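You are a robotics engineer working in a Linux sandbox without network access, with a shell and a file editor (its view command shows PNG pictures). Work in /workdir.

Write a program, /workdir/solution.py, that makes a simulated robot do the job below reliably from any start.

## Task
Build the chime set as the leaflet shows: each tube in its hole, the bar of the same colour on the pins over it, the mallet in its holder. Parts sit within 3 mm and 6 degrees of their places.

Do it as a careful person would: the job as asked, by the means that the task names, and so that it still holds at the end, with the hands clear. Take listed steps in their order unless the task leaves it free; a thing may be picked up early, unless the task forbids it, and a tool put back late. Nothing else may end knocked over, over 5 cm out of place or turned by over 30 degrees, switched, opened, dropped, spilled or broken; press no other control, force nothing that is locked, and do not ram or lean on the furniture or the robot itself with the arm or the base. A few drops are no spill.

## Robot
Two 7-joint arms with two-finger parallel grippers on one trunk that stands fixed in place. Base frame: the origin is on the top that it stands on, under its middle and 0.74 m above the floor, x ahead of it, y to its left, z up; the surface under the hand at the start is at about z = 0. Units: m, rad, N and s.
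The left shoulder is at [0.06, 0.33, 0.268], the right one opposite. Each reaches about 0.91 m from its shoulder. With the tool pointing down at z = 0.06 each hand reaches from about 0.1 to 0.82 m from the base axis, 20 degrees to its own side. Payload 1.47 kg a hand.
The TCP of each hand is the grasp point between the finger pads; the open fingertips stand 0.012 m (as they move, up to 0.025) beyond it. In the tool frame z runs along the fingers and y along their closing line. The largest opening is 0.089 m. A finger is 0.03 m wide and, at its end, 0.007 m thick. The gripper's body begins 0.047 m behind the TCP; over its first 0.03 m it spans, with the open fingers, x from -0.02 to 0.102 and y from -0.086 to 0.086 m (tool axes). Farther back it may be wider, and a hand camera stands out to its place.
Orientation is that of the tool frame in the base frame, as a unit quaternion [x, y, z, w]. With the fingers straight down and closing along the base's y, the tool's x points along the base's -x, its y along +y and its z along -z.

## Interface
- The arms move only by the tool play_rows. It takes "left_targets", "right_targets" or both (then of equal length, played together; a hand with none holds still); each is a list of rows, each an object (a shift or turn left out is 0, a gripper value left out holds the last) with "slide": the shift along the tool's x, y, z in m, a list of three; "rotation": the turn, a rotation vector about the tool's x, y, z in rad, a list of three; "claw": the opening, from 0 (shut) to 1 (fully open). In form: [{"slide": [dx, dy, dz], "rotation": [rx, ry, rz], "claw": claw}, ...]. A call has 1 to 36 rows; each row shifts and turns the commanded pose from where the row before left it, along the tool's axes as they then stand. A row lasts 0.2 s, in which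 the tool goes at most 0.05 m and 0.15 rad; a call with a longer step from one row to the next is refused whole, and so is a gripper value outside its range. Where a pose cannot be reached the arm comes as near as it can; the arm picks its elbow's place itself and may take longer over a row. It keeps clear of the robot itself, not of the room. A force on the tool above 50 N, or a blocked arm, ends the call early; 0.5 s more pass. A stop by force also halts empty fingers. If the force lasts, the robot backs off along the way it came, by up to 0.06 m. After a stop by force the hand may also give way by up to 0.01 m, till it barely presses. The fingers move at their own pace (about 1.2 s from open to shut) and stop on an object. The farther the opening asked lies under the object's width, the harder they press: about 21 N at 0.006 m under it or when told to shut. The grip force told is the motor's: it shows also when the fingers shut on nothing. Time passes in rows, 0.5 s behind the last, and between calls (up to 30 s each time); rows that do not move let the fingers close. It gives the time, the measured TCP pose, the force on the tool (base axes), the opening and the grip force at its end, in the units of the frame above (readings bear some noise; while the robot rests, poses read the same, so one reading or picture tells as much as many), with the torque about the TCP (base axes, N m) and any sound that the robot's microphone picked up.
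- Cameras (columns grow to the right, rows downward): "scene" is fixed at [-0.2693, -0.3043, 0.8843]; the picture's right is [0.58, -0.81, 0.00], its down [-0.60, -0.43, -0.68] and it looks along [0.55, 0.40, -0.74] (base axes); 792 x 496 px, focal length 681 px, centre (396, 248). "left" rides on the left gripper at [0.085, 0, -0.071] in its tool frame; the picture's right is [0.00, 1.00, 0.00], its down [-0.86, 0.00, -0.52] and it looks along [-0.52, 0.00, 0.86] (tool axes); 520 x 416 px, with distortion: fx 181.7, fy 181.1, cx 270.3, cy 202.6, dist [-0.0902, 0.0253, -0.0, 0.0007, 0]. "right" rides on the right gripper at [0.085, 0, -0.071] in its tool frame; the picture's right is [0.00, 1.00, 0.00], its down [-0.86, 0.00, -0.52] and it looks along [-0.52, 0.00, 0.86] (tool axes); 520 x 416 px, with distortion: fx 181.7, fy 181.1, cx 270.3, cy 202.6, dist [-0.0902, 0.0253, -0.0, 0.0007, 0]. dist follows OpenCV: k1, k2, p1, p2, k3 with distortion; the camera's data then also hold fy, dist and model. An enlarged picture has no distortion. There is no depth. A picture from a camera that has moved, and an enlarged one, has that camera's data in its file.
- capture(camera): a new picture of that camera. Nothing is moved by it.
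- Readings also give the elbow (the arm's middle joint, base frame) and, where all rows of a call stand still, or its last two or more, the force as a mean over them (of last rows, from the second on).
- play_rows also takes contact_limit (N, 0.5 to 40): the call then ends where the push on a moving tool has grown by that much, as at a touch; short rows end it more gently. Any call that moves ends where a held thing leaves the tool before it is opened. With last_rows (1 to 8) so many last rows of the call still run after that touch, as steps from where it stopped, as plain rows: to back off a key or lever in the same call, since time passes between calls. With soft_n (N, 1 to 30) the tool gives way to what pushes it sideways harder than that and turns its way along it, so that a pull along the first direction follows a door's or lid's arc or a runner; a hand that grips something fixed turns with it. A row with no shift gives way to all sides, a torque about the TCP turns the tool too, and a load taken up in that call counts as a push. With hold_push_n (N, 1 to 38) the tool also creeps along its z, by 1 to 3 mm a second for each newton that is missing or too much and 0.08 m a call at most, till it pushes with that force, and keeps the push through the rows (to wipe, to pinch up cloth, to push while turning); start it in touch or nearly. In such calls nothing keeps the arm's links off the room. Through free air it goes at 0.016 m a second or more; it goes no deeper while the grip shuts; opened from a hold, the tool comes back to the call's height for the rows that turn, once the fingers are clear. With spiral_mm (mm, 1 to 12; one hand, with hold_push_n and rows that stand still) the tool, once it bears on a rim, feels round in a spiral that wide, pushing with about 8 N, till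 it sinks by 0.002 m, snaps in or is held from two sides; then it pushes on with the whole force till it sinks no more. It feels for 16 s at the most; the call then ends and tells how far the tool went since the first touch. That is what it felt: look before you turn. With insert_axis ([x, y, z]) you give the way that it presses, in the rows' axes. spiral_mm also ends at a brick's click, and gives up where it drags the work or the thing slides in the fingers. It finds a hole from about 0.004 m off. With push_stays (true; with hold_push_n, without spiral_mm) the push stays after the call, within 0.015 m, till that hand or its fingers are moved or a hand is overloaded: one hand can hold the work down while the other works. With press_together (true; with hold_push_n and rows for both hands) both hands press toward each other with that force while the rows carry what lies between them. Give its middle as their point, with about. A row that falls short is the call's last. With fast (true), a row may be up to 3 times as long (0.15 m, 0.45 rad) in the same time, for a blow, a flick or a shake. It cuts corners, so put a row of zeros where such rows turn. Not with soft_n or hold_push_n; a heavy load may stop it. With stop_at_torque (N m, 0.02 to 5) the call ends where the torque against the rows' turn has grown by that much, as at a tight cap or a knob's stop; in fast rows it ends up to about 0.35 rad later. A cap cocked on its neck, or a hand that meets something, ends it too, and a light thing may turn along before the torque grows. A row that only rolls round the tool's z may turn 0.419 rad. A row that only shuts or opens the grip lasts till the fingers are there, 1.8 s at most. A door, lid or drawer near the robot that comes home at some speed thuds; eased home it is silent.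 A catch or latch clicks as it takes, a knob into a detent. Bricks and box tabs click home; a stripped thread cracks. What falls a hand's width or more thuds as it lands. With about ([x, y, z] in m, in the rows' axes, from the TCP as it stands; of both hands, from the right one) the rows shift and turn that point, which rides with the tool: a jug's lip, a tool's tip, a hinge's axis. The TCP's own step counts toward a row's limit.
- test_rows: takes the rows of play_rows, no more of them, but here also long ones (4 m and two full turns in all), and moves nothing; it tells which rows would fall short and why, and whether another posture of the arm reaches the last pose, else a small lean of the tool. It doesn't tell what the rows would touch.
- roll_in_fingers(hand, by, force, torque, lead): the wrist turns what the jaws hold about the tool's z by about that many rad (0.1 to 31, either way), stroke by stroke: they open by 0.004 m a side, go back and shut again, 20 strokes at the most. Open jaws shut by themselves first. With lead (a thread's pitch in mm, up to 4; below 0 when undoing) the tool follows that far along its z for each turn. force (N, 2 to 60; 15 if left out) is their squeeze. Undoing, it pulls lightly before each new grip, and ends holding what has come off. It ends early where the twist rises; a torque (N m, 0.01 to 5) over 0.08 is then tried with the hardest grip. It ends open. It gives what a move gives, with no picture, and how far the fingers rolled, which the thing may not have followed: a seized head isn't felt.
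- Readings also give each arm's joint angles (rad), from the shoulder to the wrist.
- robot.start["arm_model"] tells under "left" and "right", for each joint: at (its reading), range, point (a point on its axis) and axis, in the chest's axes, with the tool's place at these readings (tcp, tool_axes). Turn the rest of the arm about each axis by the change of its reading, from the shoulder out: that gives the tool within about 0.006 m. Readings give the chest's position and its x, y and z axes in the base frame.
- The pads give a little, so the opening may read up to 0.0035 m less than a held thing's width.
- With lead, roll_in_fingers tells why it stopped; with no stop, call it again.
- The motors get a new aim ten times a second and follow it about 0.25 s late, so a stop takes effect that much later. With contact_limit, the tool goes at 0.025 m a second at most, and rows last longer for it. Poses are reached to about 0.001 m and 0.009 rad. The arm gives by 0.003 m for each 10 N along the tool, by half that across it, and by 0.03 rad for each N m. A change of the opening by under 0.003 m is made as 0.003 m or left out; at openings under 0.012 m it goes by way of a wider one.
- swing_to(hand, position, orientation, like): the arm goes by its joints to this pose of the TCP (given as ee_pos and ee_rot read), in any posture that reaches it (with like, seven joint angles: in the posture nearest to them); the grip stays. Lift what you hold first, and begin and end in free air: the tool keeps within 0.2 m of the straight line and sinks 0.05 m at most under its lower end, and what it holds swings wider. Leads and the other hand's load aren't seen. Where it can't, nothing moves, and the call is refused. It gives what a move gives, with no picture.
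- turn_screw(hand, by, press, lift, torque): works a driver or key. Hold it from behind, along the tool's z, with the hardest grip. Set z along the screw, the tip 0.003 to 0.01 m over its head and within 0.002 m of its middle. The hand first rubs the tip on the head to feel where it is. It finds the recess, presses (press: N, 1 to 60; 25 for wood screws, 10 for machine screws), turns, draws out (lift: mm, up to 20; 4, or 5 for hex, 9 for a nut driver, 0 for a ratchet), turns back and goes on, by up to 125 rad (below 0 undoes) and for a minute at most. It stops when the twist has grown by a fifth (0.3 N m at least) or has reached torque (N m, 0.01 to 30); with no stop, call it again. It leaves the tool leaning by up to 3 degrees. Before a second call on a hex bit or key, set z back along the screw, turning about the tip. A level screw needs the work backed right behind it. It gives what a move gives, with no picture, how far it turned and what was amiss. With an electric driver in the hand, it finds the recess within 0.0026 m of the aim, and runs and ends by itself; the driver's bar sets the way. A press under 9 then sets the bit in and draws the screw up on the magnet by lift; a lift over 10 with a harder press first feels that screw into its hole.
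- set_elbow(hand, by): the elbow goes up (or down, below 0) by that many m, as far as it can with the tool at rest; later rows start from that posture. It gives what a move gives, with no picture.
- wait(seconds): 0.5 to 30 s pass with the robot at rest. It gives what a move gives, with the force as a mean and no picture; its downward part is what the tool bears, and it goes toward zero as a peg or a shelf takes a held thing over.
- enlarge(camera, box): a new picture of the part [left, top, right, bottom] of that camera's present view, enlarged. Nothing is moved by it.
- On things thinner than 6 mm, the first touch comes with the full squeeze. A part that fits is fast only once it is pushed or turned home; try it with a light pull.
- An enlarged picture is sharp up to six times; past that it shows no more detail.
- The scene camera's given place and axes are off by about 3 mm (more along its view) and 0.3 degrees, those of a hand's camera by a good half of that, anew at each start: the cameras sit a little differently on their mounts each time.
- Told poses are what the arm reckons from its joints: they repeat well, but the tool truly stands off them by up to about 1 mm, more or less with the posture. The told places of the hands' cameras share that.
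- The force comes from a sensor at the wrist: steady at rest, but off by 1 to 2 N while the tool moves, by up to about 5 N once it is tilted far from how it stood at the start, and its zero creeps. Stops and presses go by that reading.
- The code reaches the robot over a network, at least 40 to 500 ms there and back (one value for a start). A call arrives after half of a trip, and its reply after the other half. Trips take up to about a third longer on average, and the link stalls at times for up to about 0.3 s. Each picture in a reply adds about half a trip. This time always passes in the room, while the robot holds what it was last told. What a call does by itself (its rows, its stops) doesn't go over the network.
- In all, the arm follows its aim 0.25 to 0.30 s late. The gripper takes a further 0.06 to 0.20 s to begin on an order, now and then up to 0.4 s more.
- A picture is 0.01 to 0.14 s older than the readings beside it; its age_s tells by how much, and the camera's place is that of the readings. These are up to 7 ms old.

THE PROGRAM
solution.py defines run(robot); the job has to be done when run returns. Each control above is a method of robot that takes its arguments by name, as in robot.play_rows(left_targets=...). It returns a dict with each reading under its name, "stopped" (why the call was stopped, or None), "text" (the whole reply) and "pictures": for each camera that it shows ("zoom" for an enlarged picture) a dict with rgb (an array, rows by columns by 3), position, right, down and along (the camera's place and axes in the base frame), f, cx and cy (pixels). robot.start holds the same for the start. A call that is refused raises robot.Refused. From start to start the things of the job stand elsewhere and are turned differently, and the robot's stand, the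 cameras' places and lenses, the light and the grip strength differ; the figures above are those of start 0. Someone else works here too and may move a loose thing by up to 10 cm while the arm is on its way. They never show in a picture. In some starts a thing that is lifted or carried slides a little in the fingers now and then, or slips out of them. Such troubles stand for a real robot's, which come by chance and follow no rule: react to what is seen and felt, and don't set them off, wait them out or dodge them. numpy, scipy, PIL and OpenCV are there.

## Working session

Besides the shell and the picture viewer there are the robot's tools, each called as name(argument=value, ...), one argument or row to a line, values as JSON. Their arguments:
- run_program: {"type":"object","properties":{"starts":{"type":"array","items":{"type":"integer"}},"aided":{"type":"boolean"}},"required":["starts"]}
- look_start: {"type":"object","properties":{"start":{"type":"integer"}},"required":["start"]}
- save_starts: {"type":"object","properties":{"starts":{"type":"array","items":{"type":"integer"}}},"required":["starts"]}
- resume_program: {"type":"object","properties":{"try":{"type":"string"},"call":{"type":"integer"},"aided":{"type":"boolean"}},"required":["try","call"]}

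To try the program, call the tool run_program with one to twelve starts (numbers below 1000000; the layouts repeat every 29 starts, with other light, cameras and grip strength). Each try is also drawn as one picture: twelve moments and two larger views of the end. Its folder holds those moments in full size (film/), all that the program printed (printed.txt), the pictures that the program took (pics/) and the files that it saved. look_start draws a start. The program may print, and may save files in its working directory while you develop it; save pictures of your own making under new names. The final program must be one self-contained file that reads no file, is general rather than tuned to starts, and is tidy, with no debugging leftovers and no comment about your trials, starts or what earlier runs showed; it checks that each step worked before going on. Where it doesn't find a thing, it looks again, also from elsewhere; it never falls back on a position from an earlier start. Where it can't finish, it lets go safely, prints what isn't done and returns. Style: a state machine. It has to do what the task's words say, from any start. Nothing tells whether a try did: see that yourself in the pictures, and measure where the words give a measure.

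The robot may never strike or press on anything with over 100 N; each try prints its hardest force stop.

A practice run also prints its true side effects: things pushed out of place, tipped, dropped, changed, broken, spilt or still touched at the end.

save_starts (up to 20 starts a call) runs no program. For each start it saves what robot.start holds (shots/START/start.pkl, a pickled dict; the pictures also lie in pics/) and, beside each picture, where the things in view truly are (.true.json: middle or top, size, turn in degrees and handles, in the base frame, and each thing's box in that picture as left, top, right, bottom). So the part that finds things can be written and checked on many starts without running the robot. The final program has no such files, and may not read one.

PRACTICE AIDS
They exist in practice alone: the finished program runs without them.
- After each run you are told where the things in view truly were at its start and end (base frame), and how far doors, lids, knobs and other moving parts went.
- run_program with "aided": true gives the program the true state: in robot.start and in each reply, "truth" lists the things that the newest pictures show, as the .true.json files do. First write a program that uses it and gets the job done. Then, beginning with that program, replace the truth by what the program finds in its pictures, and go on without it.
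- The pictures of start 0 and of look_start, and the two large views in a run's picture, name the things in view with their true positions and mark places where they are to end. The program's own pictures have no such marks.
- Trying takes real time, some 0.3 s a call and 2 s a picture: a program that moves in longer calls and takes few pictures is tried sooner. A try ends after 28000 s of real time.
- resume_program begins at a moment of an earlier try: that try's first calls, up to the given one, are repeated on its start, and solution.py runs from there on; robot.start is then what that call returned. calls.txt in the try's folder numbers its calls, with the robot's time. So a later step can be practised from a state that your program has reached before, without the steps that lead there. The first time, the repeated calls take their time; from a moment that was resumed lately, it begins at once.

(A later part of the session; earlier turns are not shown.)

```bash
cd /workdir; ls; wc -l src/*; cat mk.sh; cat src/a_geometry.py src/b_things.py
```

```text
dev
mk.sh
pics
runs
shots
solution.py
src
start0
view
  209 src/a_geometry.py
  236 src/b_things.py
  167 src/c_vision.py
  197 src/d_arm.py
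  345 src/e_planner.py
  369 src/f_job.py
 1523 total
#!/bin/sh
cd /workdir
if [ "$1" = clean ]; then cat src/[a-y]_*.py > solution.py; else cat src/[a-y]_*.py dev/debug.py > solution.py; fi
python3 -m py_compile solution.py && rm -rf __pycache__ && wc -l solution.py
"""Builds the chime set: tubes into their holes, bars onto the pins, mallet into its holder.

Lengths are in millimetres and angles in radians; poses are 4x4 matrices in the base frame.
Things are found by fitting their outlines to the pictures of the hand cameras. Moves are
checked against a model of the room and by the robot's own row test before they are played.
"""
import contextlib
import functools
import itertools
from collections import namedtuple

import cv2
import numpy as np
from scipy.spatial.transform import Rotation

# ---------------------------------------------------------------- the kit

Note = namedtuple("Note", "colour hues tube_length bar_length pin_span hole_y")
NOTES = (
    Note("red", (-25, 14), 75, 158, 43.7, 90),
    Note("orange", (15, 37), 66, 149, 41.25, 45),
    Note("yellow", (39, 70), 58, 141, 38.9, 0),
    Note("green", (78, 175), 48, 129, 35.7, -45),
    Note("blue", (195, 265), 42, 122, 33.7, -90),
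)
WOOD_HUES = (18, 42)
BOARD_TOP, RACK_TOP, DECK_TOP = 12, 22, 86.5
HOLE_RADIUS, POST_RADIUS, POST_HEIGHT, PIN_TOP = 13.12, 6.3, 17.2, 29.5
HOLDER, HOLDER_RADIUS, HOLDER_DEPTH = np.array([50.0, -149, 4]), 4.7, 34
COLLAR_RADIUS, COLLAR_HEIGHT, BORE_RADIUS, TUBE_RADIUS, FILLET = 15.17, 12, 11.05, 12.5, 3.3
BAR_WIDTH, BAR_HEIGHT, BAR_HOLE_RADIUS = 26, 5, 2.75
BALL_RADIUS, SHAFT_RADIUS, SHAFT_LENGTH = 11.75, 3.95, 165

# ---------------------------------------------------------------- geometry

X, Y, Z = np.eye(3)
DOWN = np.diag([-1.0, 1.0, -1.0])


def unit(v):
    return v / np.maximum(np.linalg.norm(v, axis=-1, keepdims=True), 1e-9)


def turn(vector):
    return cv2.Rodrigues(np.array(vector, float))[0]


def turn_vector(matrix):
    sine = (matrix - matrix.T)[(2, 0, 1), (1, 2, 0)] / 2
    if np.trace(matrix) < -0.9:
        return cv2.Rodrigues(matrix)[0].ravel()
    return unit(sine) * np.arctan2(np.linalg.norm(sine), (np.trace(matrix) - 1) / 2)


def turn_between(a, b):
    """The least turn that takes direction a to direction b."""
    normal = np.cross(a, b)
    return turn(unit(normal) * np.arctan2(np.linalg.norm(normal), a @ b))


def wrap(angle):
    return (angle + np.pi) % (2 * np.pi) - np.pi


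def heading(angle):
    return np.array([np.cos(angle), np.sin(angle), 0.0])


def pose(position, rotation=np.eye(3)):
    matrix = np.eye(4)
    matrix[:3, :3], matrix[:3, 3] = rotation, position
    return matrix


def shifted(matrix, shift):
    return pose(matrix[:3, 3] + shift, matrix[:3, :3])


def inverse(matrix):
    return pose(-matrix[:3, 3] @ matrix[:3, :3], matrix[:3, :3].T)


def apply(matrix, points):
    return np.asarray(points, float) @ matrix[:3, :3].T + matrix[:3, 3]


def distance(a, b):
    return np.linalg.norm(a[:3, 3] - b[:3, 3])


def tool_pose(position, yaw=0.0, pitch=0.0, roll=0.0):
    """With no turn the fingers point down, close along y, and the camera is on the robot's side."""
    return pose(position, turn(yaw * Z) @ turn(pitch * Y) @ turn(roll * X) @ DOWN)


def tool_angles(tool):
    r = tool[:3, :3] @ DOWN
    return np.array([np.arctan2(r[1, 0], r[0, 0]), -np.arcsin(r[2, 0]), np.arctan2(r[2, 1], r[2, 2])])


def lean(tool):
    return np.arccos(np.clip(-tool[2, 2], -1, 1))


def blend(a, b, share):
    """The pose that lies a share of the way from a to b."""
    spin = turn_vector(b[:3, :3] @ a[:3, :3].T)
    return pose(a[:3, 3] + share * (b - a)[:3, 3], turn(share * spin) @ a[:3, :3])


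def between(waypoints, step, angle):
    """Poses along straight legs through the waypoints, at most step and angle apart."""
    path = [waypoints[0]]
    for a, b in zip(waypoints, waypoints[1:]):
        shift, spin = b[:3, 3] - a[:3, 3], turn_vector(b[:3, :3] @ a[:3, :3].T)
        count = int(np.ceil(max(np.linalg.norm(shift) / step, np.linalg.norm(spin) / angle) - 1e-3))
        path += [pose(a[:3, 3] + shift * k / count, turn(spin * k / count) @ a[:3, :3]) for k in range(1, count + 1)]
    return path


def grid(step, reach_x, reach_y, reach_z=0):
    """Points in a box about the origin."""
    axes = [np.arange(-(r // step), r // step + 1) * step for r in (reach_x, reach_y, reach_z)]
    return np.stack(np.meshgrid(*axes, indexing="ij"), -1).reshape(-1, 3).astype(float)


Solid = namedtuple("Solid", "pose half round")


def box(x, y, z):
    """A box, given by its three ranges."""
    ranges = np.sort(np.array([x, y, z], float))
    return Solid(pose(ranges.mean(1)), np.diff(ranges)[:, 0] / 2, False)


def cylinder(x, y, radius, z):
    return box((x - radius, x + radius), (y - radius, y + radius), z)._replace(round=True)


def rod(start, end, radius):
    start, end = np.array(start, float), np.array(end, float)
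    half = np.array([radius, radius, np.linalg.norm(end - start) / 2 + radius])
    return Solid(pose((start + end) / 2, turn_between(Z, unit(end - start))), half, True)


def placed(matrix, solids, grow=0):
    return [Solid(matrix @ s.pose, s.half + grow, s.round) for s in solids]


def balls(solids, least=3.5):
    """Balls (x, y, z, radius) that fill the solids."""
    rows = []
    for solid in solids:
        radius = max(solid.half[0] if solid.round else solid.half.min(), least)
        spans = np.maximum(solid.half - radius, 0)
        axes = [np.linspace(-s, s, int(np.ceil(1.5 * s / radius)) + 1) for s in spans]
        rows += [[*apply(solid.pose, point), radius] for point in itertools.product(*axes)]
    return np.array(rows).reshape(-1, 4)


def carried(spheres, path):
    """Balls that ride on the tool, at each pose of a path."""
    path = np.array(path)
    centres = spheres[:, :3] @ path[:, :3, :3].transpose(0, 2, 1) + path[:, None, :3, 3]
    return np.dstack([centres, np.tile(spheres[:, 3], (len(path), 1))])


def clearance(spheres, solids, horizon=30):
    """The least gap between each ball and the solids, up to the horizon."""
    flat = spheres.reshape(-1, 4)
    gaps = np.full(len(flat), float(horizon))
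    low = (flat[:, :3] - flat[:, 3:]).min(0) - horizon
    high = (flat[:, :3] + flat[:, 3:]).max(0) + horizon
    for solid in solids:
        centre, rotation = solid.pose[:3, 3], solid.pose[:3, :3]
        extent = np.abs(rotation) @ solid.half
        if (centre + extent < low).any() or (centre - extent > high).any():
            continue
        x, y, z = np.abs(rotation.T @ (flat[:, :3] - centre).T)
        if solid.round:
            x = y = np.hypot(x, y) - solid.half[0]
            across = np.maximum(x, 0)
        else:
            x, y = x - solid.half[0], y - solid.half[1]
            across = np.hypot(np.maximum(x, 0), np.maximum(y, 0))
        z = z - solid.half[2]
        depth = np.minimum(np.maximum(np.maximum(x, y), z), 0)
        gaps = np.minimum(gaps, np.hypot(across, np.maximum(z, 0)) + depth - flat[:, 3])
    return gaps.reshape(spheres.shape[:-1])


def hidden(eye, points, solids):
    """Which points have a solid between them and the eye."""
    covered = np.zeros(len(points), bool)
    for solid in solids:
        half, rotation = solid.half - 0.4, solid.pose[:3, :3]
        origin = (eye - solid.pose[:3, 3]) @ rotation
        rays = (points - eye) @ rotation + 1e-9
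        a, b = (-half - origin) / rays, (half - origin) / rays
        enter, leave = np.minimum(a, b).max(1), np.maximum(a, b).min(1)
        if solid.round:
            square = (rays[:, :2] ** 2).sum(1)
            middle = -(rays[:, :2] @ origin[:2]) / square
            chord = np.sqrt(np.maximum(middle ** 2 - (origin[:2] @ origin[:2] - half[0] ** 2) / square, 0))
            enter, leave = np.maximum(enter, middle - chord), np.minimum(leave, middle + chord)
        covered |= (enter < leave) & (enter < 1) & (enter > 0)
    return covered


# ---------------------------------------------------------------- things and their outlines

# An edge point is a row: place, tangent, outward direction, and what tells inside from outside.
ANY, DARK, BRIGHT, TINT = range(4)


def arc(centre, radius, start, end, count, kind, outward=0):
    angles = start + (np.arange(count) + 0.5) / count * (end - start)
    radial = np.stack([np.cos(angles), np.sin(angles), np.zeros(count)], 1)
    tangent = radial[:, [1, 0, 2]] * (-1, 1, 0)
    return np.column_stack([centre + radius * radial, tangent, radial + outward * Z, np.full(count, kind)])


def circle(centre, radius, count, kind):
    return arc(np.array(centre, float), radius, 0, 2 * np.pi, count, kind)


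def line(start, end, outward, count, kind):
    start, end = np.array(start, float), np.array(end, float)
    points = start + np.outer((np.arange(count) + 0.5) / count, end - start)
    return np.column_stack([points, np.tile([*unit(end - start), *outward, kind], (count, 1))])


def cylinder_outline(x, y, radius, low, high, eye, count, kind):
    """The silhouette of a cylinder along z: the two sides, the high end and the low end."""
    facing = np.arctan2(eye[1] - y, eye[0] - x)
    spread = np.arccos(radius / max(np.hypot(eye[0] - x, eye[1] - y), radius))
    edges = []
    for side in (1, -1):
        outward = heading(facing + side * spread)
        foot = np.array([x, y, 0]) + radius * outward
        steps = int(np.clip(count * (high - low) / (3 * radius), 2, 1.5 * count))
        edges.append(line(foot + low * Z, foot + high * Z, outward, steps, kind)[:steps if spread else 0])
    for z, sense in ((high, 1), (low, -1)):
        end = facing + (2 * np.pi - spread if sense * (eye[2] - z) > 0 else -spread)
        steps = int(count * abs(end - facing - spread) / np.pi)
        edges.append(arc(np.array([x, y, z]), radius, facing + spread, end, steps, kind, sense))
    return edges


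def ball_outline(centre, radius, eye, count, kind):
    sight = eye - centre
    share = radius / np.linalg.norm(sight)
    edges = circle(share * radius * Z, radius * np.sqrt(1 - share ** 2), count, kind)
    return moved_edges(pose(centre, turn_between(Z, unit(sight))), edges)


def box_outline(half_x, half_y, height, eye, spacing):
    """The edges of a flat, coloured box whose top is at z = 0; a side that shows has two."""
    edges = []
    for outward, along, reach, span in ((X, Y, half_x, half_y), (Y, X, half_y, half_x)):
        for normal in (outward, -outward):
            start, end = (normal * reach + sense * along * (span - 2) for sense in (-1, 1))
            count = max(int(2 * span / spacing), 6)
            for z in (0, -height) if eye @ normal > reach else (0,):
                edges.append(line(start + z * Z, end + z * Z, normal, count // (1 + (eye @ normal > reach)), TINT))
    return edges


def moved_edges(matrix, edges):
    rotation = matrix[:3, :3].T
    return np.column_stack([apply(matrix, edges[:, :3]), edges[:, 3:6] @ rotation,
                            edges[:, 6:9] @ rotation, edges[:, 9]])


class Thing:
    """Something with a body of solids and an outline, both in its own axes."""
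    hues = WOOD_HUES
    least_share = 0  # so much of the outline has to show for a full score
    body = ()
    pose = None

    def solids(self, grow=0):
        return [] if self.pose is None else placed(self.pose, self.body, grow)


class Frame(Thing):
    """Origin: the middle hole, on the deck."""
    name = "frame"

    def __init__(self):
        self.posts = [(side * note.pin_span, note.hole_y) for note in NOTES for side in (1, -1)]
        self.body = [box((-68, 68), (-126, 126), (-12, 0)),
                     box((-68, 68), (124, 137), (-75, 6)), box((-68, 68), (-137, -124), (-75, 6)),
                     box((36, 64), (-161, -137), (-36, HOLDER[2]))]
        for x, y in self.posts:
            self.body += [cylinder(x, y, POST_RADIUS, (0, POST_HEIGHT)), cylinder(x, y, 2.4, (0, PIN_TOP))]

    def outline(self, eye):
        edges = [circle((0, note.hole_y, 0), HOLE_RADIUS, 20, DARK) for note in NOTES]
        for x, y in self.posts:
            edges += cylinder_outline(x, y, POST_RADIUS, 0, POST_HEIGHT, eye, 5, DARK)
        return edges + [circle(HOLDER, HOLDER_RADIUS, 20, DARK)]


class Leaflet(Thing):
    """A folded card. Origin: the middle of its front foot; it leans back toward +x."""
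    name = "leaflet"
    ridge = np.array([71.0, 0, 297])
    face = pose(ridge / 2, turn_between(Z, unit(ridge)))
    body = [*placed(face, [box((0, 8), (-210, 210), (-153, 153))]), box((40, 110), (-210, 210), (0, 150)),
            box((68, 95), (-210, 210), (0, 297))]

    def outline(self, eye):
        left, right = 210 * Y, -210 * Y
        return [line(left, left + self.ridge, Y, 30, BRIGHT), line(right, right + self.ridge, -Y, 30, BRIGHT),
                line(left + self.ridge, right + self.ridge, unit(self.ridge), 30, BRIGHT),
                line(left, right, -unit(self.ridge), 30, BRIGHT)]


class Bench(Thing):
    """The work board with its rack and the mallet's stand, and the furniture round it.

    Origin: on the table, under the frame's middle hole.
    """
    name = "bench"
    leaflet = pose((116, -9, 0))
    stand, stand_top = np.array([55.0, -359, BOARD_TOP]), 52
    supports = [box((-900, 900), (-900, 900), (-100, 0)), box((-103, 103), (-407, 389), (-5, BOARD_TOP)),
                box((-41, -29), (160, 376), (0, RACK_TOP)), box((29, 41), (160, 376), (0, RACK_TOP))]
    body = [cylinder(*stand[:2], 12.5, (0, stand_top)), box((229, 400), (-900, 900), (0, 900)),
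            box((182, 240), (-487, -451), (115, 455)), box((90, 400), (595, 900), (0, 900)),
            box((135, 185), (-620, -570), (0, 900)), box((135, 185), (552, 600), (0, 900))]


class Part(Thing):
    """A thing that goes onto the frame: foot first, down by travel from the mouth of its seat.

    Its colour shows at mark. rests() lists the ways it can rest on a level surface, the usual one first,
    each with the shifts over which a patch of its colour leaves its place open.
    """
    seat, foot, mark, travel = np.eye(4), np.zeros(3), np.zeros(3), 0
    sidestep = -22  # how far beside its seat it is held so that the seat shows in the picture
    play = 4.5  # seen this near to its seat, at the seat's height, it can only be in it
    least_share = 0.6
    tries, snags = 0, ()


class Tube(Part):
    """Origin: the middle of the collar's top; z points from the foot to the collar."""
    sidestep = 0

    def __init__(self, note):
        self.name, self.hues = note.colour + " tube", note.hues
        self.length = note.tube_length
        self.body = [cylinder(0, 0, COLLAR_RADIUS, (-COLLAR_HEIGHT, 0)),
                     cylinder(0, 0, TUBE_RADIUS, (-self.length, -COLLAR_HEIGHT))]
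        self.seat = pose((0, note.hole_y, COLLAR_HEIGHT))
        self.foot, self.mark, self.travel = -self.length * Z, -4 * Z, self.length - COLLAR_HEIGHT

    def lying(self, middle, direction):
        """The pose in which it lies on a surface at middle, with its collar toward the direction."""
        axis = unit(direction + Z * (COLLAR_RADIUS - TUBE_RADIUS) / self.travel)
        foot = middle - direction * self.length / 2 + TUBE_RADIUS * Z
        return pose(foot + axis * self.length, turn_between(Z, axis))

    def rests(self):
        lying = [self.lying(np.zeros(3), heading(angle)) for angle in np.radians(np.arange(0, 360, 15))]
        return [(at, grid(2, 12, 12)) for at in (pose(self.length * Z), *lying, pose(np.zeros(3), DOWN))]

    def outline(self, eye):
        edges = cylinder_outline(0, 0, COLLAR_RADIUS, -COLLAR_HEIGHT, 0, eye, 20, TINT)
        side, other, _, foot = cylinder_outline(0, 0, TUBE_RADIUS, FILLET - self.length, -COLLAR_HEIGHT, eye, 12, ANY)
        radial = foot[:, 6:9] * (1, 1, 0)
        normals = unit(np.cross(foot[:, 3:6], foot[:, :3] - eye))
        foot[:, :3] += FILLET * (normals * np.sign((normals * foot[:, 6:9]).sum(1, keepdims=True)) - radial)
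        edges += [side, other, foot]
        if unit(eye)[2] > 0.25:
            edges.append(circle((0, 0, 0), BORE_RADIUS, 28, DARK))
        return edges


class Bar(Part):
    """Origin: the middle of the top; x runs along the bar."""
    least_share = 0.8
    over = pose(-BAR_HEIGHT * Z, np.diag([1.0, -1, -1]))

    def __init__(self, note):
        self.name, self.hues = note.colour + " bar", note.hues
        self.length, self.pin_span = note.bar_length, note.pin_span
        self.body = [box((-self.length / 2, self.length / 2), (-BAR_WIDTH / 2, BAR_WIDTH / 2), (-BAR_HEIGHT, 0))]
        self.seat = pose((0, note.hole_y, POST_HEIGHT + BAR_HEIGHT))
        self.foot, self.travel = -BAR_HEIGHT * Z, PIN_TOP - POST_HEIGHT

    def rests(self):
        turns = [turn(angle * Z) for angle in np.radians(np.arange(0, 180, 5))]
        return [(pose(BAR_HEIGHT * Z, spin), grid(2.5, 70, 10) @ spin.T) for spin in turns]

    def outline(self, eye):
        if eye[2] < -BAR_HEIGHT / 2:
            return [moved_edges(self.over, edges) for edges in self.outline(apply(self.over, eye))]
        edges = box_outline(self.length / 2, BAR_WIDTH / 2, BAR_HEIGHT, eye, 5)
        return edges + [circle((side * self.pin_span, 0, 0), BAR_HOLE_RADIUS, 12, ANY) for side in (1, -1)]


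class Mallet(Part):
    """Origin: the middle of the ball; z points from the shaft's foot to the ball."""
    name = "mallet"
    length, play = SHAFT_LENGTH, 5.2
    body = [cylinder(0, 0, SHAFT_RADIUS, (-length, 0)),
            *[cylinder(0, 0, np.sqrt(BALL_RADIUS ** 2 - z ** 2), (-z, z)) for z in (2, 7, 11)]]
    seat = pose(HOLDER + Z * (length - HOLDER_DEPTH))
    foot, mark, travel = -length * Z, -length / 2 * Z, HOLDER_DEPTH

    def rests(self):
        lying = turn_between(Z, unit(np.array([self.length, 0, BALL_RADIUS - SHAFT_RADIUS])))
        turns = [turn(angle * Z) for angle in np.radians(np.arange(0, 360, 4))]
        return [(pose(BALL_RADIUS * Z, spin @ lying), grid(2.5, 80, 5) @ spin.T) for spin in turns]

    def outline(self, eye):
        side, other, _, foot = cylinder_outline(0, 0, SHAFT_RADIUS, -self.length, -BALL_RADIUS, eye, 16, ANY)
        return [ball_outline(np.zeros(3), BALL_RADIUS, eye, 32, DARK), side, other, foot]


def fingertip(gap):
    """How far the fingertips stand beyond the TCP at this opening."""
    return np.sqrt(55 ** 2 - (gap / 2 - 9) ** 2) - 29.7


def hand_body(gap):
    """The gripper in its tool frame: housing, camera, pads, finger backs and links."""
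    tip, inner, swing = fingertip(gap), gap / 2, np.arcsin((gap / 2 - 9) / 55) + 0.385
    links = np.array([(0, 35, -91), (0, 35 + 50.5 * np.sin(swing), 50.5 * np.cos(swing) - 91),
                      (0, inner + 26, tip - 61), (0, inner + 10, tip - 46)])
    solids = [box((-22, 22), (-51, 51), (-47, -95)), box((-31, 31), (-55, 55), (-70, -135)),
              box((-40, 40), (-50, 50), (-100, -200)), box((-58, -30), (-17, 17), (-78, -123)),
              box((72, 111), (-16, 16), (-61, -98)), rod((35, 0, -120), (78, 0, -90), 12)]
    for side in (1, -1):
        joints = links * (1, side, 1)
        solids += [box((-15, 15), (side * inner, side * (inner + 7)), (tip - 39, tip)),
                   box((-8, 8), (side * (inner + 4), side * (inner + 14.5)), (tip - 45, tip - 8))]
        solids += [rod(a, b, 6.3) for a, b in zip(joints, joints[1:])]
        solids += [rod(joints[-1] + x * X, (x, side * 24, -64), 7) for x in (-7, 7)]
    return solids
```

```bash
cd /workdir; cat src/c_vision.py src/d_arm.py
```

```text
# ---------------------------------------------------------------- pictures

Match = namedtuple("Match", "pose quality seen")
NO_MATCH = Match(None, 0.0, 0)


class View:
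    """A picture with its camera; bias is the shift and turn from the camera's told pose to its true one."""

    def __init__(self, picture, bias=np.zeros(6), blinds=()):
        axes = Rotation.from_matrix(np.array([picture[k] for k in ("right", "down", "along")]).T).as_matrix()
        self.eye, self.axes = 1000 * np.array(picture["position"]) + axes @ bias[:3], axes @ turn(bias[3:])
        self.focal = np.array([picture["f"], picture.get("fy", picture["f"])])
        self.centre = np.array([picture["cx"], picture["cy"]]) - 0.5
        self.distortion = picture.get("dist", (0, 0))[:2]
        self.rgb = cv2.GaussianBlur(np.asarray(picture["rgb"], np.float32), (0, 0), 0.8)
        self.size = np.array(self.rgb.shape[1::-1])
        self.blinds = list(blinds)
        self.layers = {}

    def project(self, points):
        local = (points - self.eye) @ self.axes
        flat = np.clip(local[..., :2] / np.maximum(local[..., 2:], 1), -3, 3)
        square = (flat ** 2).sum(-1, keepdims=True)
        return flat * (1 + square * (self.distortion[0] + square * self.distortion[1])) * self.focal + self.centre

    def shows(self, points, border=3):
        pixels = self.project(points)
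        return ((pixels > border) & (pixels < self.size - 1 - border)).all(-1)

    def sample(self, points, hues):
        """Red, green, blue and the chroma within a range of hues at these points."""
        if hues not in self.layers:
            hue, saturation, value = cv2.split(cv2.cvtColor(self.rgb, cv2.COLOR_RGB2HSV))
            outside = np.abs((hue - sum(hues) / 2 + 180) % 360 - 180) - (hues[1] - hues[0]) / 2
            self.layers[hues] = np.dstack([self.rgb, saturation * value * np.clip(0.5 - outside / 4, 0, 1)])
        pixels = self.project(points).astype(np.float32)
        return cv2.remap(self.layers[hues], pixels, None, cv2.INTER_LINEAR, borderMode=cv2.BORDER_REPLICATE)

    def edges(self, thing, at, others):
        """The thing's visible edge points at a pose, with their normals across the line of sight."""
        edges = moved_edges(at, np.vstack(thing.outline(apply(inverse(at), self.eye))))
        covered = hidden(self.eye, edges[:, :3], placed(at, thing.body) + self.blinds + others)
        edges = edges[~covered & self.shows(edges[:, :3])]
        normals = unit(np.cross(edges[:, 3:6], edges[:, :3] - self.eye))
        normals *= np.sign((normals * edges[:, 6:9]).sum(1, keepdims=True))
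        return edges[:, :3], normals, edges[:, 9].astype(int)

    def pixel_size(self, points):
        return np.linalg.norm(points - self.eye, axis=-1) / self.focal[0]


def tint(samples):
    return samples[..., 3] / (samples[..., :3].max(-1) + 20)


def contrast(inside, outside, kinds):
    """The colour step across edges, and how well (-1 to 1) it is of the kind expected."""
    change = outside - inside
    step = np.sqrt((change[..., :3] ** 2).sum(-1))
    level = (inside[..., :3] + outside[..., :3]).sum(-1) / 6 + 25
    plain, lighter = np.minimum(step / level / 0.35, 1), change[..., :3].sum(-1) / level / 0.7
    tinted = np.maximum(-change[..., 3] / level / 0.2, plain * np.clip(6 * tint(inside), 0.4, 0.6))
    return step, np.clip(np.choose(kinds[:, None], [plain, lighter, -lighter, tinted]), -1, 1)


def outline_scores(view, thing, at, shifts, others):
    """For each shift of a pose, how much contrast the thing's outline meets in the picture."""
    points, normals, kinds = view.edges(thing, at, others)
    if len(points) < 12:
        return np.zeros(len(shifts))
    across = (np.maximum(1.5 * view.pixel_size(points), 1.5)[:, None] * normals)[:, None]
    points = points[:, None] + shifts
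    _, fits = contrast(view.sample(points - across, thing.hues), view.sample(points + across, thing.hues), kinds)
    weights = np.where(kinds == ANY, 0.5, 1)
    return weights @ (fits * view.shows(points)) / (weights.sum() + 10)


def seek(views, thing, trials, others, count):
    """Trials are poses, each with shifts to try; gives the few poses at which the outline meets most contrast."""
    ranked = []
    for at, shifts in trials:
        scores = sum(outline_scores(view, thing, at, shifts, others) for view in views)
        ranked.append((scores.max(), shifted(at, shifts[scores.argmax()])))
    return [at for score, at in sorted(ranked, key=lambda entry: -entry[0])[:count] if score > 0]


def find_edges(view, hues, points, normals, kinds, reach):
    """How far along its normal each edge point finds its edge, and how surely."""
    pitch = np.maximum(reach / 10, 0.6 * view.pixel_size(points))
    steps = np.arange(-13, 14)
    profile = view.sample(points[:, None] + (normals * pitch[:, None])[:, None] * steps[:, None], hues)
    pairs = (profile[:, 1:] + profile[:, :-1]) / 2
    step, fits = contrast(pairs[:, :-3], pairs[:, 3:], kinds)
    before, peak, after = step[:, :-2], step[:, 1:-1], step[:, 2:]
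    sure = np.where((peak >= before) & (peak > after) & (peak > 5), np.maximum(fits[:, 1:-1], 0), 0)
    offsets = (steps[3:-3] + 0.5 * (before - after) / np.minimum(before - 2 * peak + after, -1e-6)) * pitch[:, None]
    offsets = np.where(sure > 0, offsets, 0)
    width = np.maximum(reach, 3 * pitch)[:, None]
    best = (sure * peak ** 0.3 * np.exp(-(offsets / width) ** 2)).argmax(1)
    rows = np.arange(len(points))
    return offsets[rows, best], sure[rows, best]


def sightings(view, thing, at, others, reach):
    """For each edge point in a picture: place, normal, kind, offset to its edge, sureness, noise and tint inside."""
    points, normals, kinds = view.edges(thing, at, others)
    if len(points) < 12:
        return None
    size = view.pixel_size(points)
    inside = view.sample((points - normals * np.maximum(2 * size, 1.5)[:, None])[None], thing.hues)[0]
    return (points, normals, kinds, *find_edges(view, thing.hues, points, normals, kinds, reach),
            0.1 + 0.5 * size, tint(inside))


def fit(views, thing, start, spread, reach, others, axes=np.eye(3)):
    """Draws the outline onto the pictures' edges, from a pose that is right to about reach.

    spread tells how far the pose may stray from start: three shifts and three turns (degrees) in axes.
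    """
    scale = np.kron(np.eye(2), axes.T) / np.r_[spread[:3], np.radians(spread[3:])][:, None]
    prior = scale.T @ scale
    at = start
    for share in (1, 0.7, 0.5, 0.3, 0.2, 0.1, 0.1):
        seen = [sightings(view, thing, at, others, max(share * reach, 0.8)) for view in views]
        if not any(seen):
            return NO_MATCH
        points, normals, kinds, offsets, sure, noise, tints = map(np.concatenate, zip(*filter(None, seen)))
        slopes = np.hstack([normals, np.cross(points - at[:3, 3], normals)])
        stray = np.r_[at[:3, 3] - start[:3, 3], turn_vector(at[:3, :3] @ start[:3, :3].T)]
        change = np.zeros(6)
        for softness in (0.5, 0.25, 0.12, 0.06, 0.03):
            misses = (offsets - slopes @ change) / (noise + softness * share * reach)
            weights = sure / (1 + misses ** 2) ** 1.5 / (2 * noise) ** 2
            change = np.linalg.solve(slopes.T @ (weights[:, None] * slopes) + prior,
                                     slopes.T @ (weights * offsets) - prior @ stray)
        at = pose(at[:3, 3] + change[:3], turn(change[3:]) @ at[:3, :3])
    agree = np.minimum(2 * sure, 1) * (np.abs(offsets - slopes @ change) < 2.5 * noise)
    weights = np.where(kinds == ANY, 0.5, 1)
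    whole = np.vstack(thing.outline(apply(inverse(at), views[0].eye)))
    least = thing.least_share * (whole[:, 9] != ANY).sum() * (1 + len(views)) / 2
    coloured = min((tints[kinds == TINT] > 0.06).mean() / 0.3, 1) if TINT in kinds else 1
    return Match(at, (0.5 + coloured / 2) * (weights @ agree) / (max(weights.sum(), least) + 3), len(points))


def best_of(matches):
    return max(matches, key=lambda match: match.quality, default=NO_MATCH)


def recognise(views, thing, trials, spread, others, axes=np.eye(3), count=3):
    """The best fit from the most promising of the trials."""
    return best_of(fit(views, thing, at, spread, 3 + views[0].pixel_size(at[:3, 3]), others, axes)
                   for at in seek(views, thing, trials, others, count))


def patches(view, hues, centre, reach):
    """Points about the centre, at its height, where a patch of these hues stands out; the strongest first."""
    cells = centre + grid(3, reach, reach).reshape(2 * (reach // 3) + 1, -1, 3)
    plan = (tint(view.sample(cells, hues)) * view.shows(cells)) ** 2
    near, wide = cv2.GaussianBlur(plan, (0, 0), 2.5), cv2.GaussianBlur(plan, (0, 0), 4)
    flanks = [np.roll(wide, step, (0, 1)) + np.roll(wide, np.negative(step), (0, 1))
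              for step in ((13, 0), (0, 13), (9, 9), (9, -9))]
    strength = near - 0.25 * np.max(flanks, 0) - 0.25 * np.mean(flanks, 0)
    peaks = (strength == cv2.dilate(strength, np.ones((11, 11)))) & (strength > 0.002)
    return cells[peaks][np.argsort(-strength[peaks])]


# ---------------------------------------------------------------- the arms

FULL_OPENING = 89
CAMERA_PLACE = np.array([85.0, 0, -71])
CAMERA_AXES = np.array([[0, 1, 0], [-0.8553, 0, -0.5182], [-0.5182, 0, 0.8553]]).T
PARKED_JOINTS = np.array([-0.57, -0.75, 0, 2.34, 0, 1.55, 1.0])
WRIST = [cylinder(0, 0, 46, (-170, -315))]
MAST = [cylinder(0, 0, 47, (0, 95)), box((-90, 72), (-27, 27), (90, 118)), rod((-10, 0, 120), (-164, 0, 700), 24)]
STAND = MAST + [cylinder(60, y, radius, z) for y in (330, -330) for radius, z in ((64, (0, 12)), (54, (0, 330)))]
# Balls round the forearm: how far back from the wrist, out along the elbow's axis, out along the wrist's, radius.
FOREARM = np.array([(290, 85, 0, 48), (235, 75, 0, 48), (225, 0, 0, 48), (165, 0, 0, 44),
                    (105, 0, 20, 46), (60, 0, 68, 42), (0, 0, 68, 44), (0, 0, 0, 46)])


def rows_along(path, gap=None):
    """The rows that take the tool along a path of poses."""
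    rows = []
    for a, b in zip(path, path[1:]):
        step = inverse(a) @ b
        rows.append({"slide": (step[:3, 3] / 1000).round(6).tolist(), "rotation": turn_vector(step[:3, :3]).round(6).tolist()})
        if gap is not None:
            rows[-1]["claw"] = min(gap / FULL_OPENING, 1)
    return rows


class Arm:
    """One arm: its readings, its kinematics, its moves and its camera."""

    def __init__(self, robot, side):
        self.robot, self.side = robot, side
        model = robot.start["arm_model"][side]
        chest = pose(1000 * np.array(robot.start["chest position"]), np.array(robot.start["chest axes"]).T)
        self.rest_joints, self.limits = np.array(model["at"]), np.array(model["range"])
        self.range = self.limits + (0.1, -0.1)
        self.limits[(0, 2, 3), :] += (-0.3, 0.3)  # the robot gets round these limits by swinging the elbow aside
        self.limits[5, 0] = -0.05  # past this the wrist flips over
        self.axes = unit(np.array(model["axis"]) @ chest[:3, :3].T)
        self.points = apply(chest, 1000 * np.array(model["point"]))
        self.rest_tool = chest @ pose(1000 * np.array(model["tcp"]), turn(turn_vector(np.array(model["tool_axes"]).T)))
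        self.shoulder, self.sign = self.points[1], 1 if side == "left" else -1
        self.parking = tool_pose((280, self.sign * 478, 340), -self.sign * np.pi / 2)
        self.lens = {k: v for k, v in robot.start["pictures"][side].items() if k not in ("position", "right", "down", "along")}
        self.bias = np.zeros(6)
        self.aim = None
        self.read(robot.start)

    def read(self, reply):
        side = self.side
        self.tool = pose(1000 * np.array(reply[side + "_ee_pos"]), Rotation.from_quat(reply[side + "_ee_rot"]).as_matrix())
        self.joints = np.array(reply[side + "_joint angles"])
        self.gap = 1000 * reply[side + "_finger_gap"]
        self.force = np.array(reply[side + "_contact_force"])
        # Rows start from the commanded pose, about which the measured one scatters.
        steady = self.aim is not None and not reply["stopped"] and distance(self.aim, self.tool) < 3
        self.aim = blend(self.aim, self.tool, 0.5) if steady else self.tool
        return reply["stopped"]

    def parked(self):
        return distance(self.tool, self.parking) < 5

    def kinematics(self, joints):
        """The tool's pose, and the points and axes of the joints."""
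        rotation, shift = np.eye(3), np.zeros(3)
        points, axes = np.empty((7, 3)), np.empty((7, 3))
        for k, change in enumerate(joints - self.rest_joints):
            points[k], axes[k] = rotation @ self.points[k] + shift, rotation @ self.axes[k]
            rotation = rotation @ turn(self.axes[k] * change)
            shift = points[k] - rotation @ self.points[k]
        return pose(shift, rotation) @ self.rest_tool, points, axes

    def posture(self, joints):
        """The tool's pose, and balls round the forearm and the elbow."""
        tool, points, axes = self.kinematics(joints)
        elbow, wrist = points[3], points[5]
        ways = np.array([axes[4] * np.sign(axes[4] @ (elbow - wrist)), self.sign * axes[3], self.sign * axes[5]])
        return tool, np.vstack([np.column_stack([wrist + FOREARM[:, :3] @ ways, FOREARM[:, 3]]),
                                [[*(elbow + out * ways[1]), 50] for out in (-35, 30, 85)]])

    def track(self, joints, target):
        """The joints after the least change that takes the tool to a nearby target."""
        for _ in range(6):
            tool, points, axes = self.kinematics(joints)
            error = np.r_[(target - tool)[:3, 3] / 1000, turn_vector(target[:3, :3] @ tool[:3, :3].T)]
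            slopes = np.hstack([np.cross(axes, tool[:3, 3] - points) / 1000, axes]).T
            change = slopes.T @ np.linalg.solve(slopes @ slopes.T + 1e-4 * np.eye(6), error)
            size = np.abs(change).max()
            joints = joints + change / max(size / 0.17, 1)
            if size < 0.17:
                break
        return joints

    def follow(self, joints, waypoints):
        """The joints at the end of a move and balls round the links on the way, or None if out of reach."""
        low, high = np.minimum(self.limits[:, 0] + 0.08, joints - 0.02), np.maximum(self.limits[:, 1] - 0.08, joints + 0.02)
        links = []
        for target in between(waypoints, 25, 0.12):
            joints = self.track(joints, target)
            tool, spheres = self.posture(joints)
            if (joints < low).any() or (joints > high).any() or distance(tool, target) > 10:
                return None
            links.append(spheres)
        return joints, np.vstack(links)

    def outward(self, tool):
        """From the shoulder to the wrist, seen from above."""
        return (tool[:3, 3] - 200 * tool[:3, 2] - self.shoulder)[:2]

    def twist(self, tool):
        """How far the hand is turned from the middle of its range, in which the camera faces away from the shoulder."""
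        x, y = self.outward(tool)
        return wrap(tool_angles(tool)[0] + np.pi - np.arctan2(y, x))

    def turns(self, joints, start, goal):
        """The changes of yaw, pitch and roll from start to goal that do not wind the wrist up; the best first."""
        change = wrap(tool_angles(goal) - tool_angles(start))
        wound = self.sign * joints[6] + wrap(self.twist(start) - self.sign * joints[6])
        a, b = self.outward(start), self.outward(goal)
        sweep = np.arctan2(b[1], b[0]) - np.arctan2(a[1], a[0])
        twist = self.twist(goal)
        ends = sorted((twist, twist - 2 * np.pi * np.sign(twist)),
                      key=lambda end: abs(end - wound) + 8 * max(abs(end) - 2.6, 0))
        return [np.array([end - wound + sweep, *change[1:]]) for end in ends if abs(end) < 3.5]

    def effort(self, tool):
        """How awkward a pose is: very near or far, or with the camera toward the arm's own base."""
        reach, twist = np.linalg.norm(self.outward(tool)), abs(self.twist(tool))
        return max(200 - reach, 0) / 50 + max(reach - 450, 0) / 150 + 0.08 * twist ** 2 + 1.5 * max(twist - 2.3, 0)

    def raise_elbow(self):
        """Undoes the sideways drift of the elbow; far from the shoulder that would wind the arm up."""
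        if abs(self.joints[2]) > 0.6 and np.linalg.norm(self.outward(self.tool)) < 400:
            with contextlib.suppress(self.robot.Refused):
                self.read(self.robot.set_elbow(hand=self.side, by=0.3))

    def swing(self, postures):
        """Goes by the joints through these postures; False if the robot refuses one."""
        for joints in postures:
            tool = self.kinematics(joints)[0]
            try:
                reply = self.robot.swing_to(hand=self.side, position=(tool[:3, 3] / 1000).tolist(), like=joints.tolist(),
                                            orientation=Rotation.from_matrix(tool[:3, :3]).as_quat().tolist())
            except self.robot.Refused:
                return False
            if self.read(reply) or np.abs(self.joints - joints).max() > 0.3:
                return False
        return True

    def allows(self, waypoints):
        """Asks the robot whether the arm gets through these poses."""
        rows = rows_along(between([self.aim] + waypoints, 500, 1.5))
        try:
            return not rows or "every row is in reach" in self.robot.test_rows(**{self.side + "_targets": rows})
        except self.robot.Refused:
            return False

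    def play(self, path, gap=None, **options):
        """Plays a row to each pose of a path; returns why the robot stopped early, if it did."""
        for first in range(0, len(path), 36):
            stretch = [self.aim, *path[first:first + 36]]
            self.aim = stretch[-1]
            stopped = self.read(self.robot.play_rows(**{self.side + "_targets": rows_along(stretch, gap)}, **options))
            if stopped:
                return stopped
        return None

    def move(self, waypoints, step=42, gap=None, **options):
        """Goes through the waypoints, pausing at each corner so that it is not cut."""
        path = [self.aim]
        for waypoint in waypoints:
            leg = between([path[-1], waypoint], step, 0.14)[1:]
            if leg and len(path) > 1 and unit((waypoint - path[-1])[:3, 3]) @ unit((path[-1] - path[-2])[:3, 3]) < 0.8:
                path.append(path[-1])
            path += leg
        return self.play(path[1:], gap, **options)

    def set_gap(self, gap):
        return self.play([self.aim], gap)

    def look(self, points, least_span=0.0):
        """A picture enlarged to the part of the view in which the points lie; None if they are outside it."""
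        axes = self.tool[:3, :3] @ CAMERA_AXES
        whole = View(dict(self.lens, position=apply(self.tool, CAMERA_PLACE) / 1000,
                          right=axes[:, 0], down=axes[:, 1], along=axes[:, 2]), self.bias)
        pixels = np.clip(whole.project(np.array(points, float)), 0, whole.size)
        low, high = pixels.min(0), pixels.max(0)
        if (high - low).min() < 2:
            return None
        half = whole.size / 2 * np.clip(((high - low) / whole.size).max(), max(least_span, 1 / 6), 1)
        middle = np.clip((low + high) / 2, half, whole.size - half)
        if half[0] > 0.4 * whole.size[0]:
            picture = self.robot.capture(camera=self.side)["pictures"][self.side]
        else:
            window = np.r_[middle - half, middle + half].round().astype(int).tolist()
            picture = self.robot.enlarge(camera=self.side, box=window)["pictures"]["zoom"]
        return View(picture, self.bias, placed(self.tool, hand_body(self.gap), 1))
```

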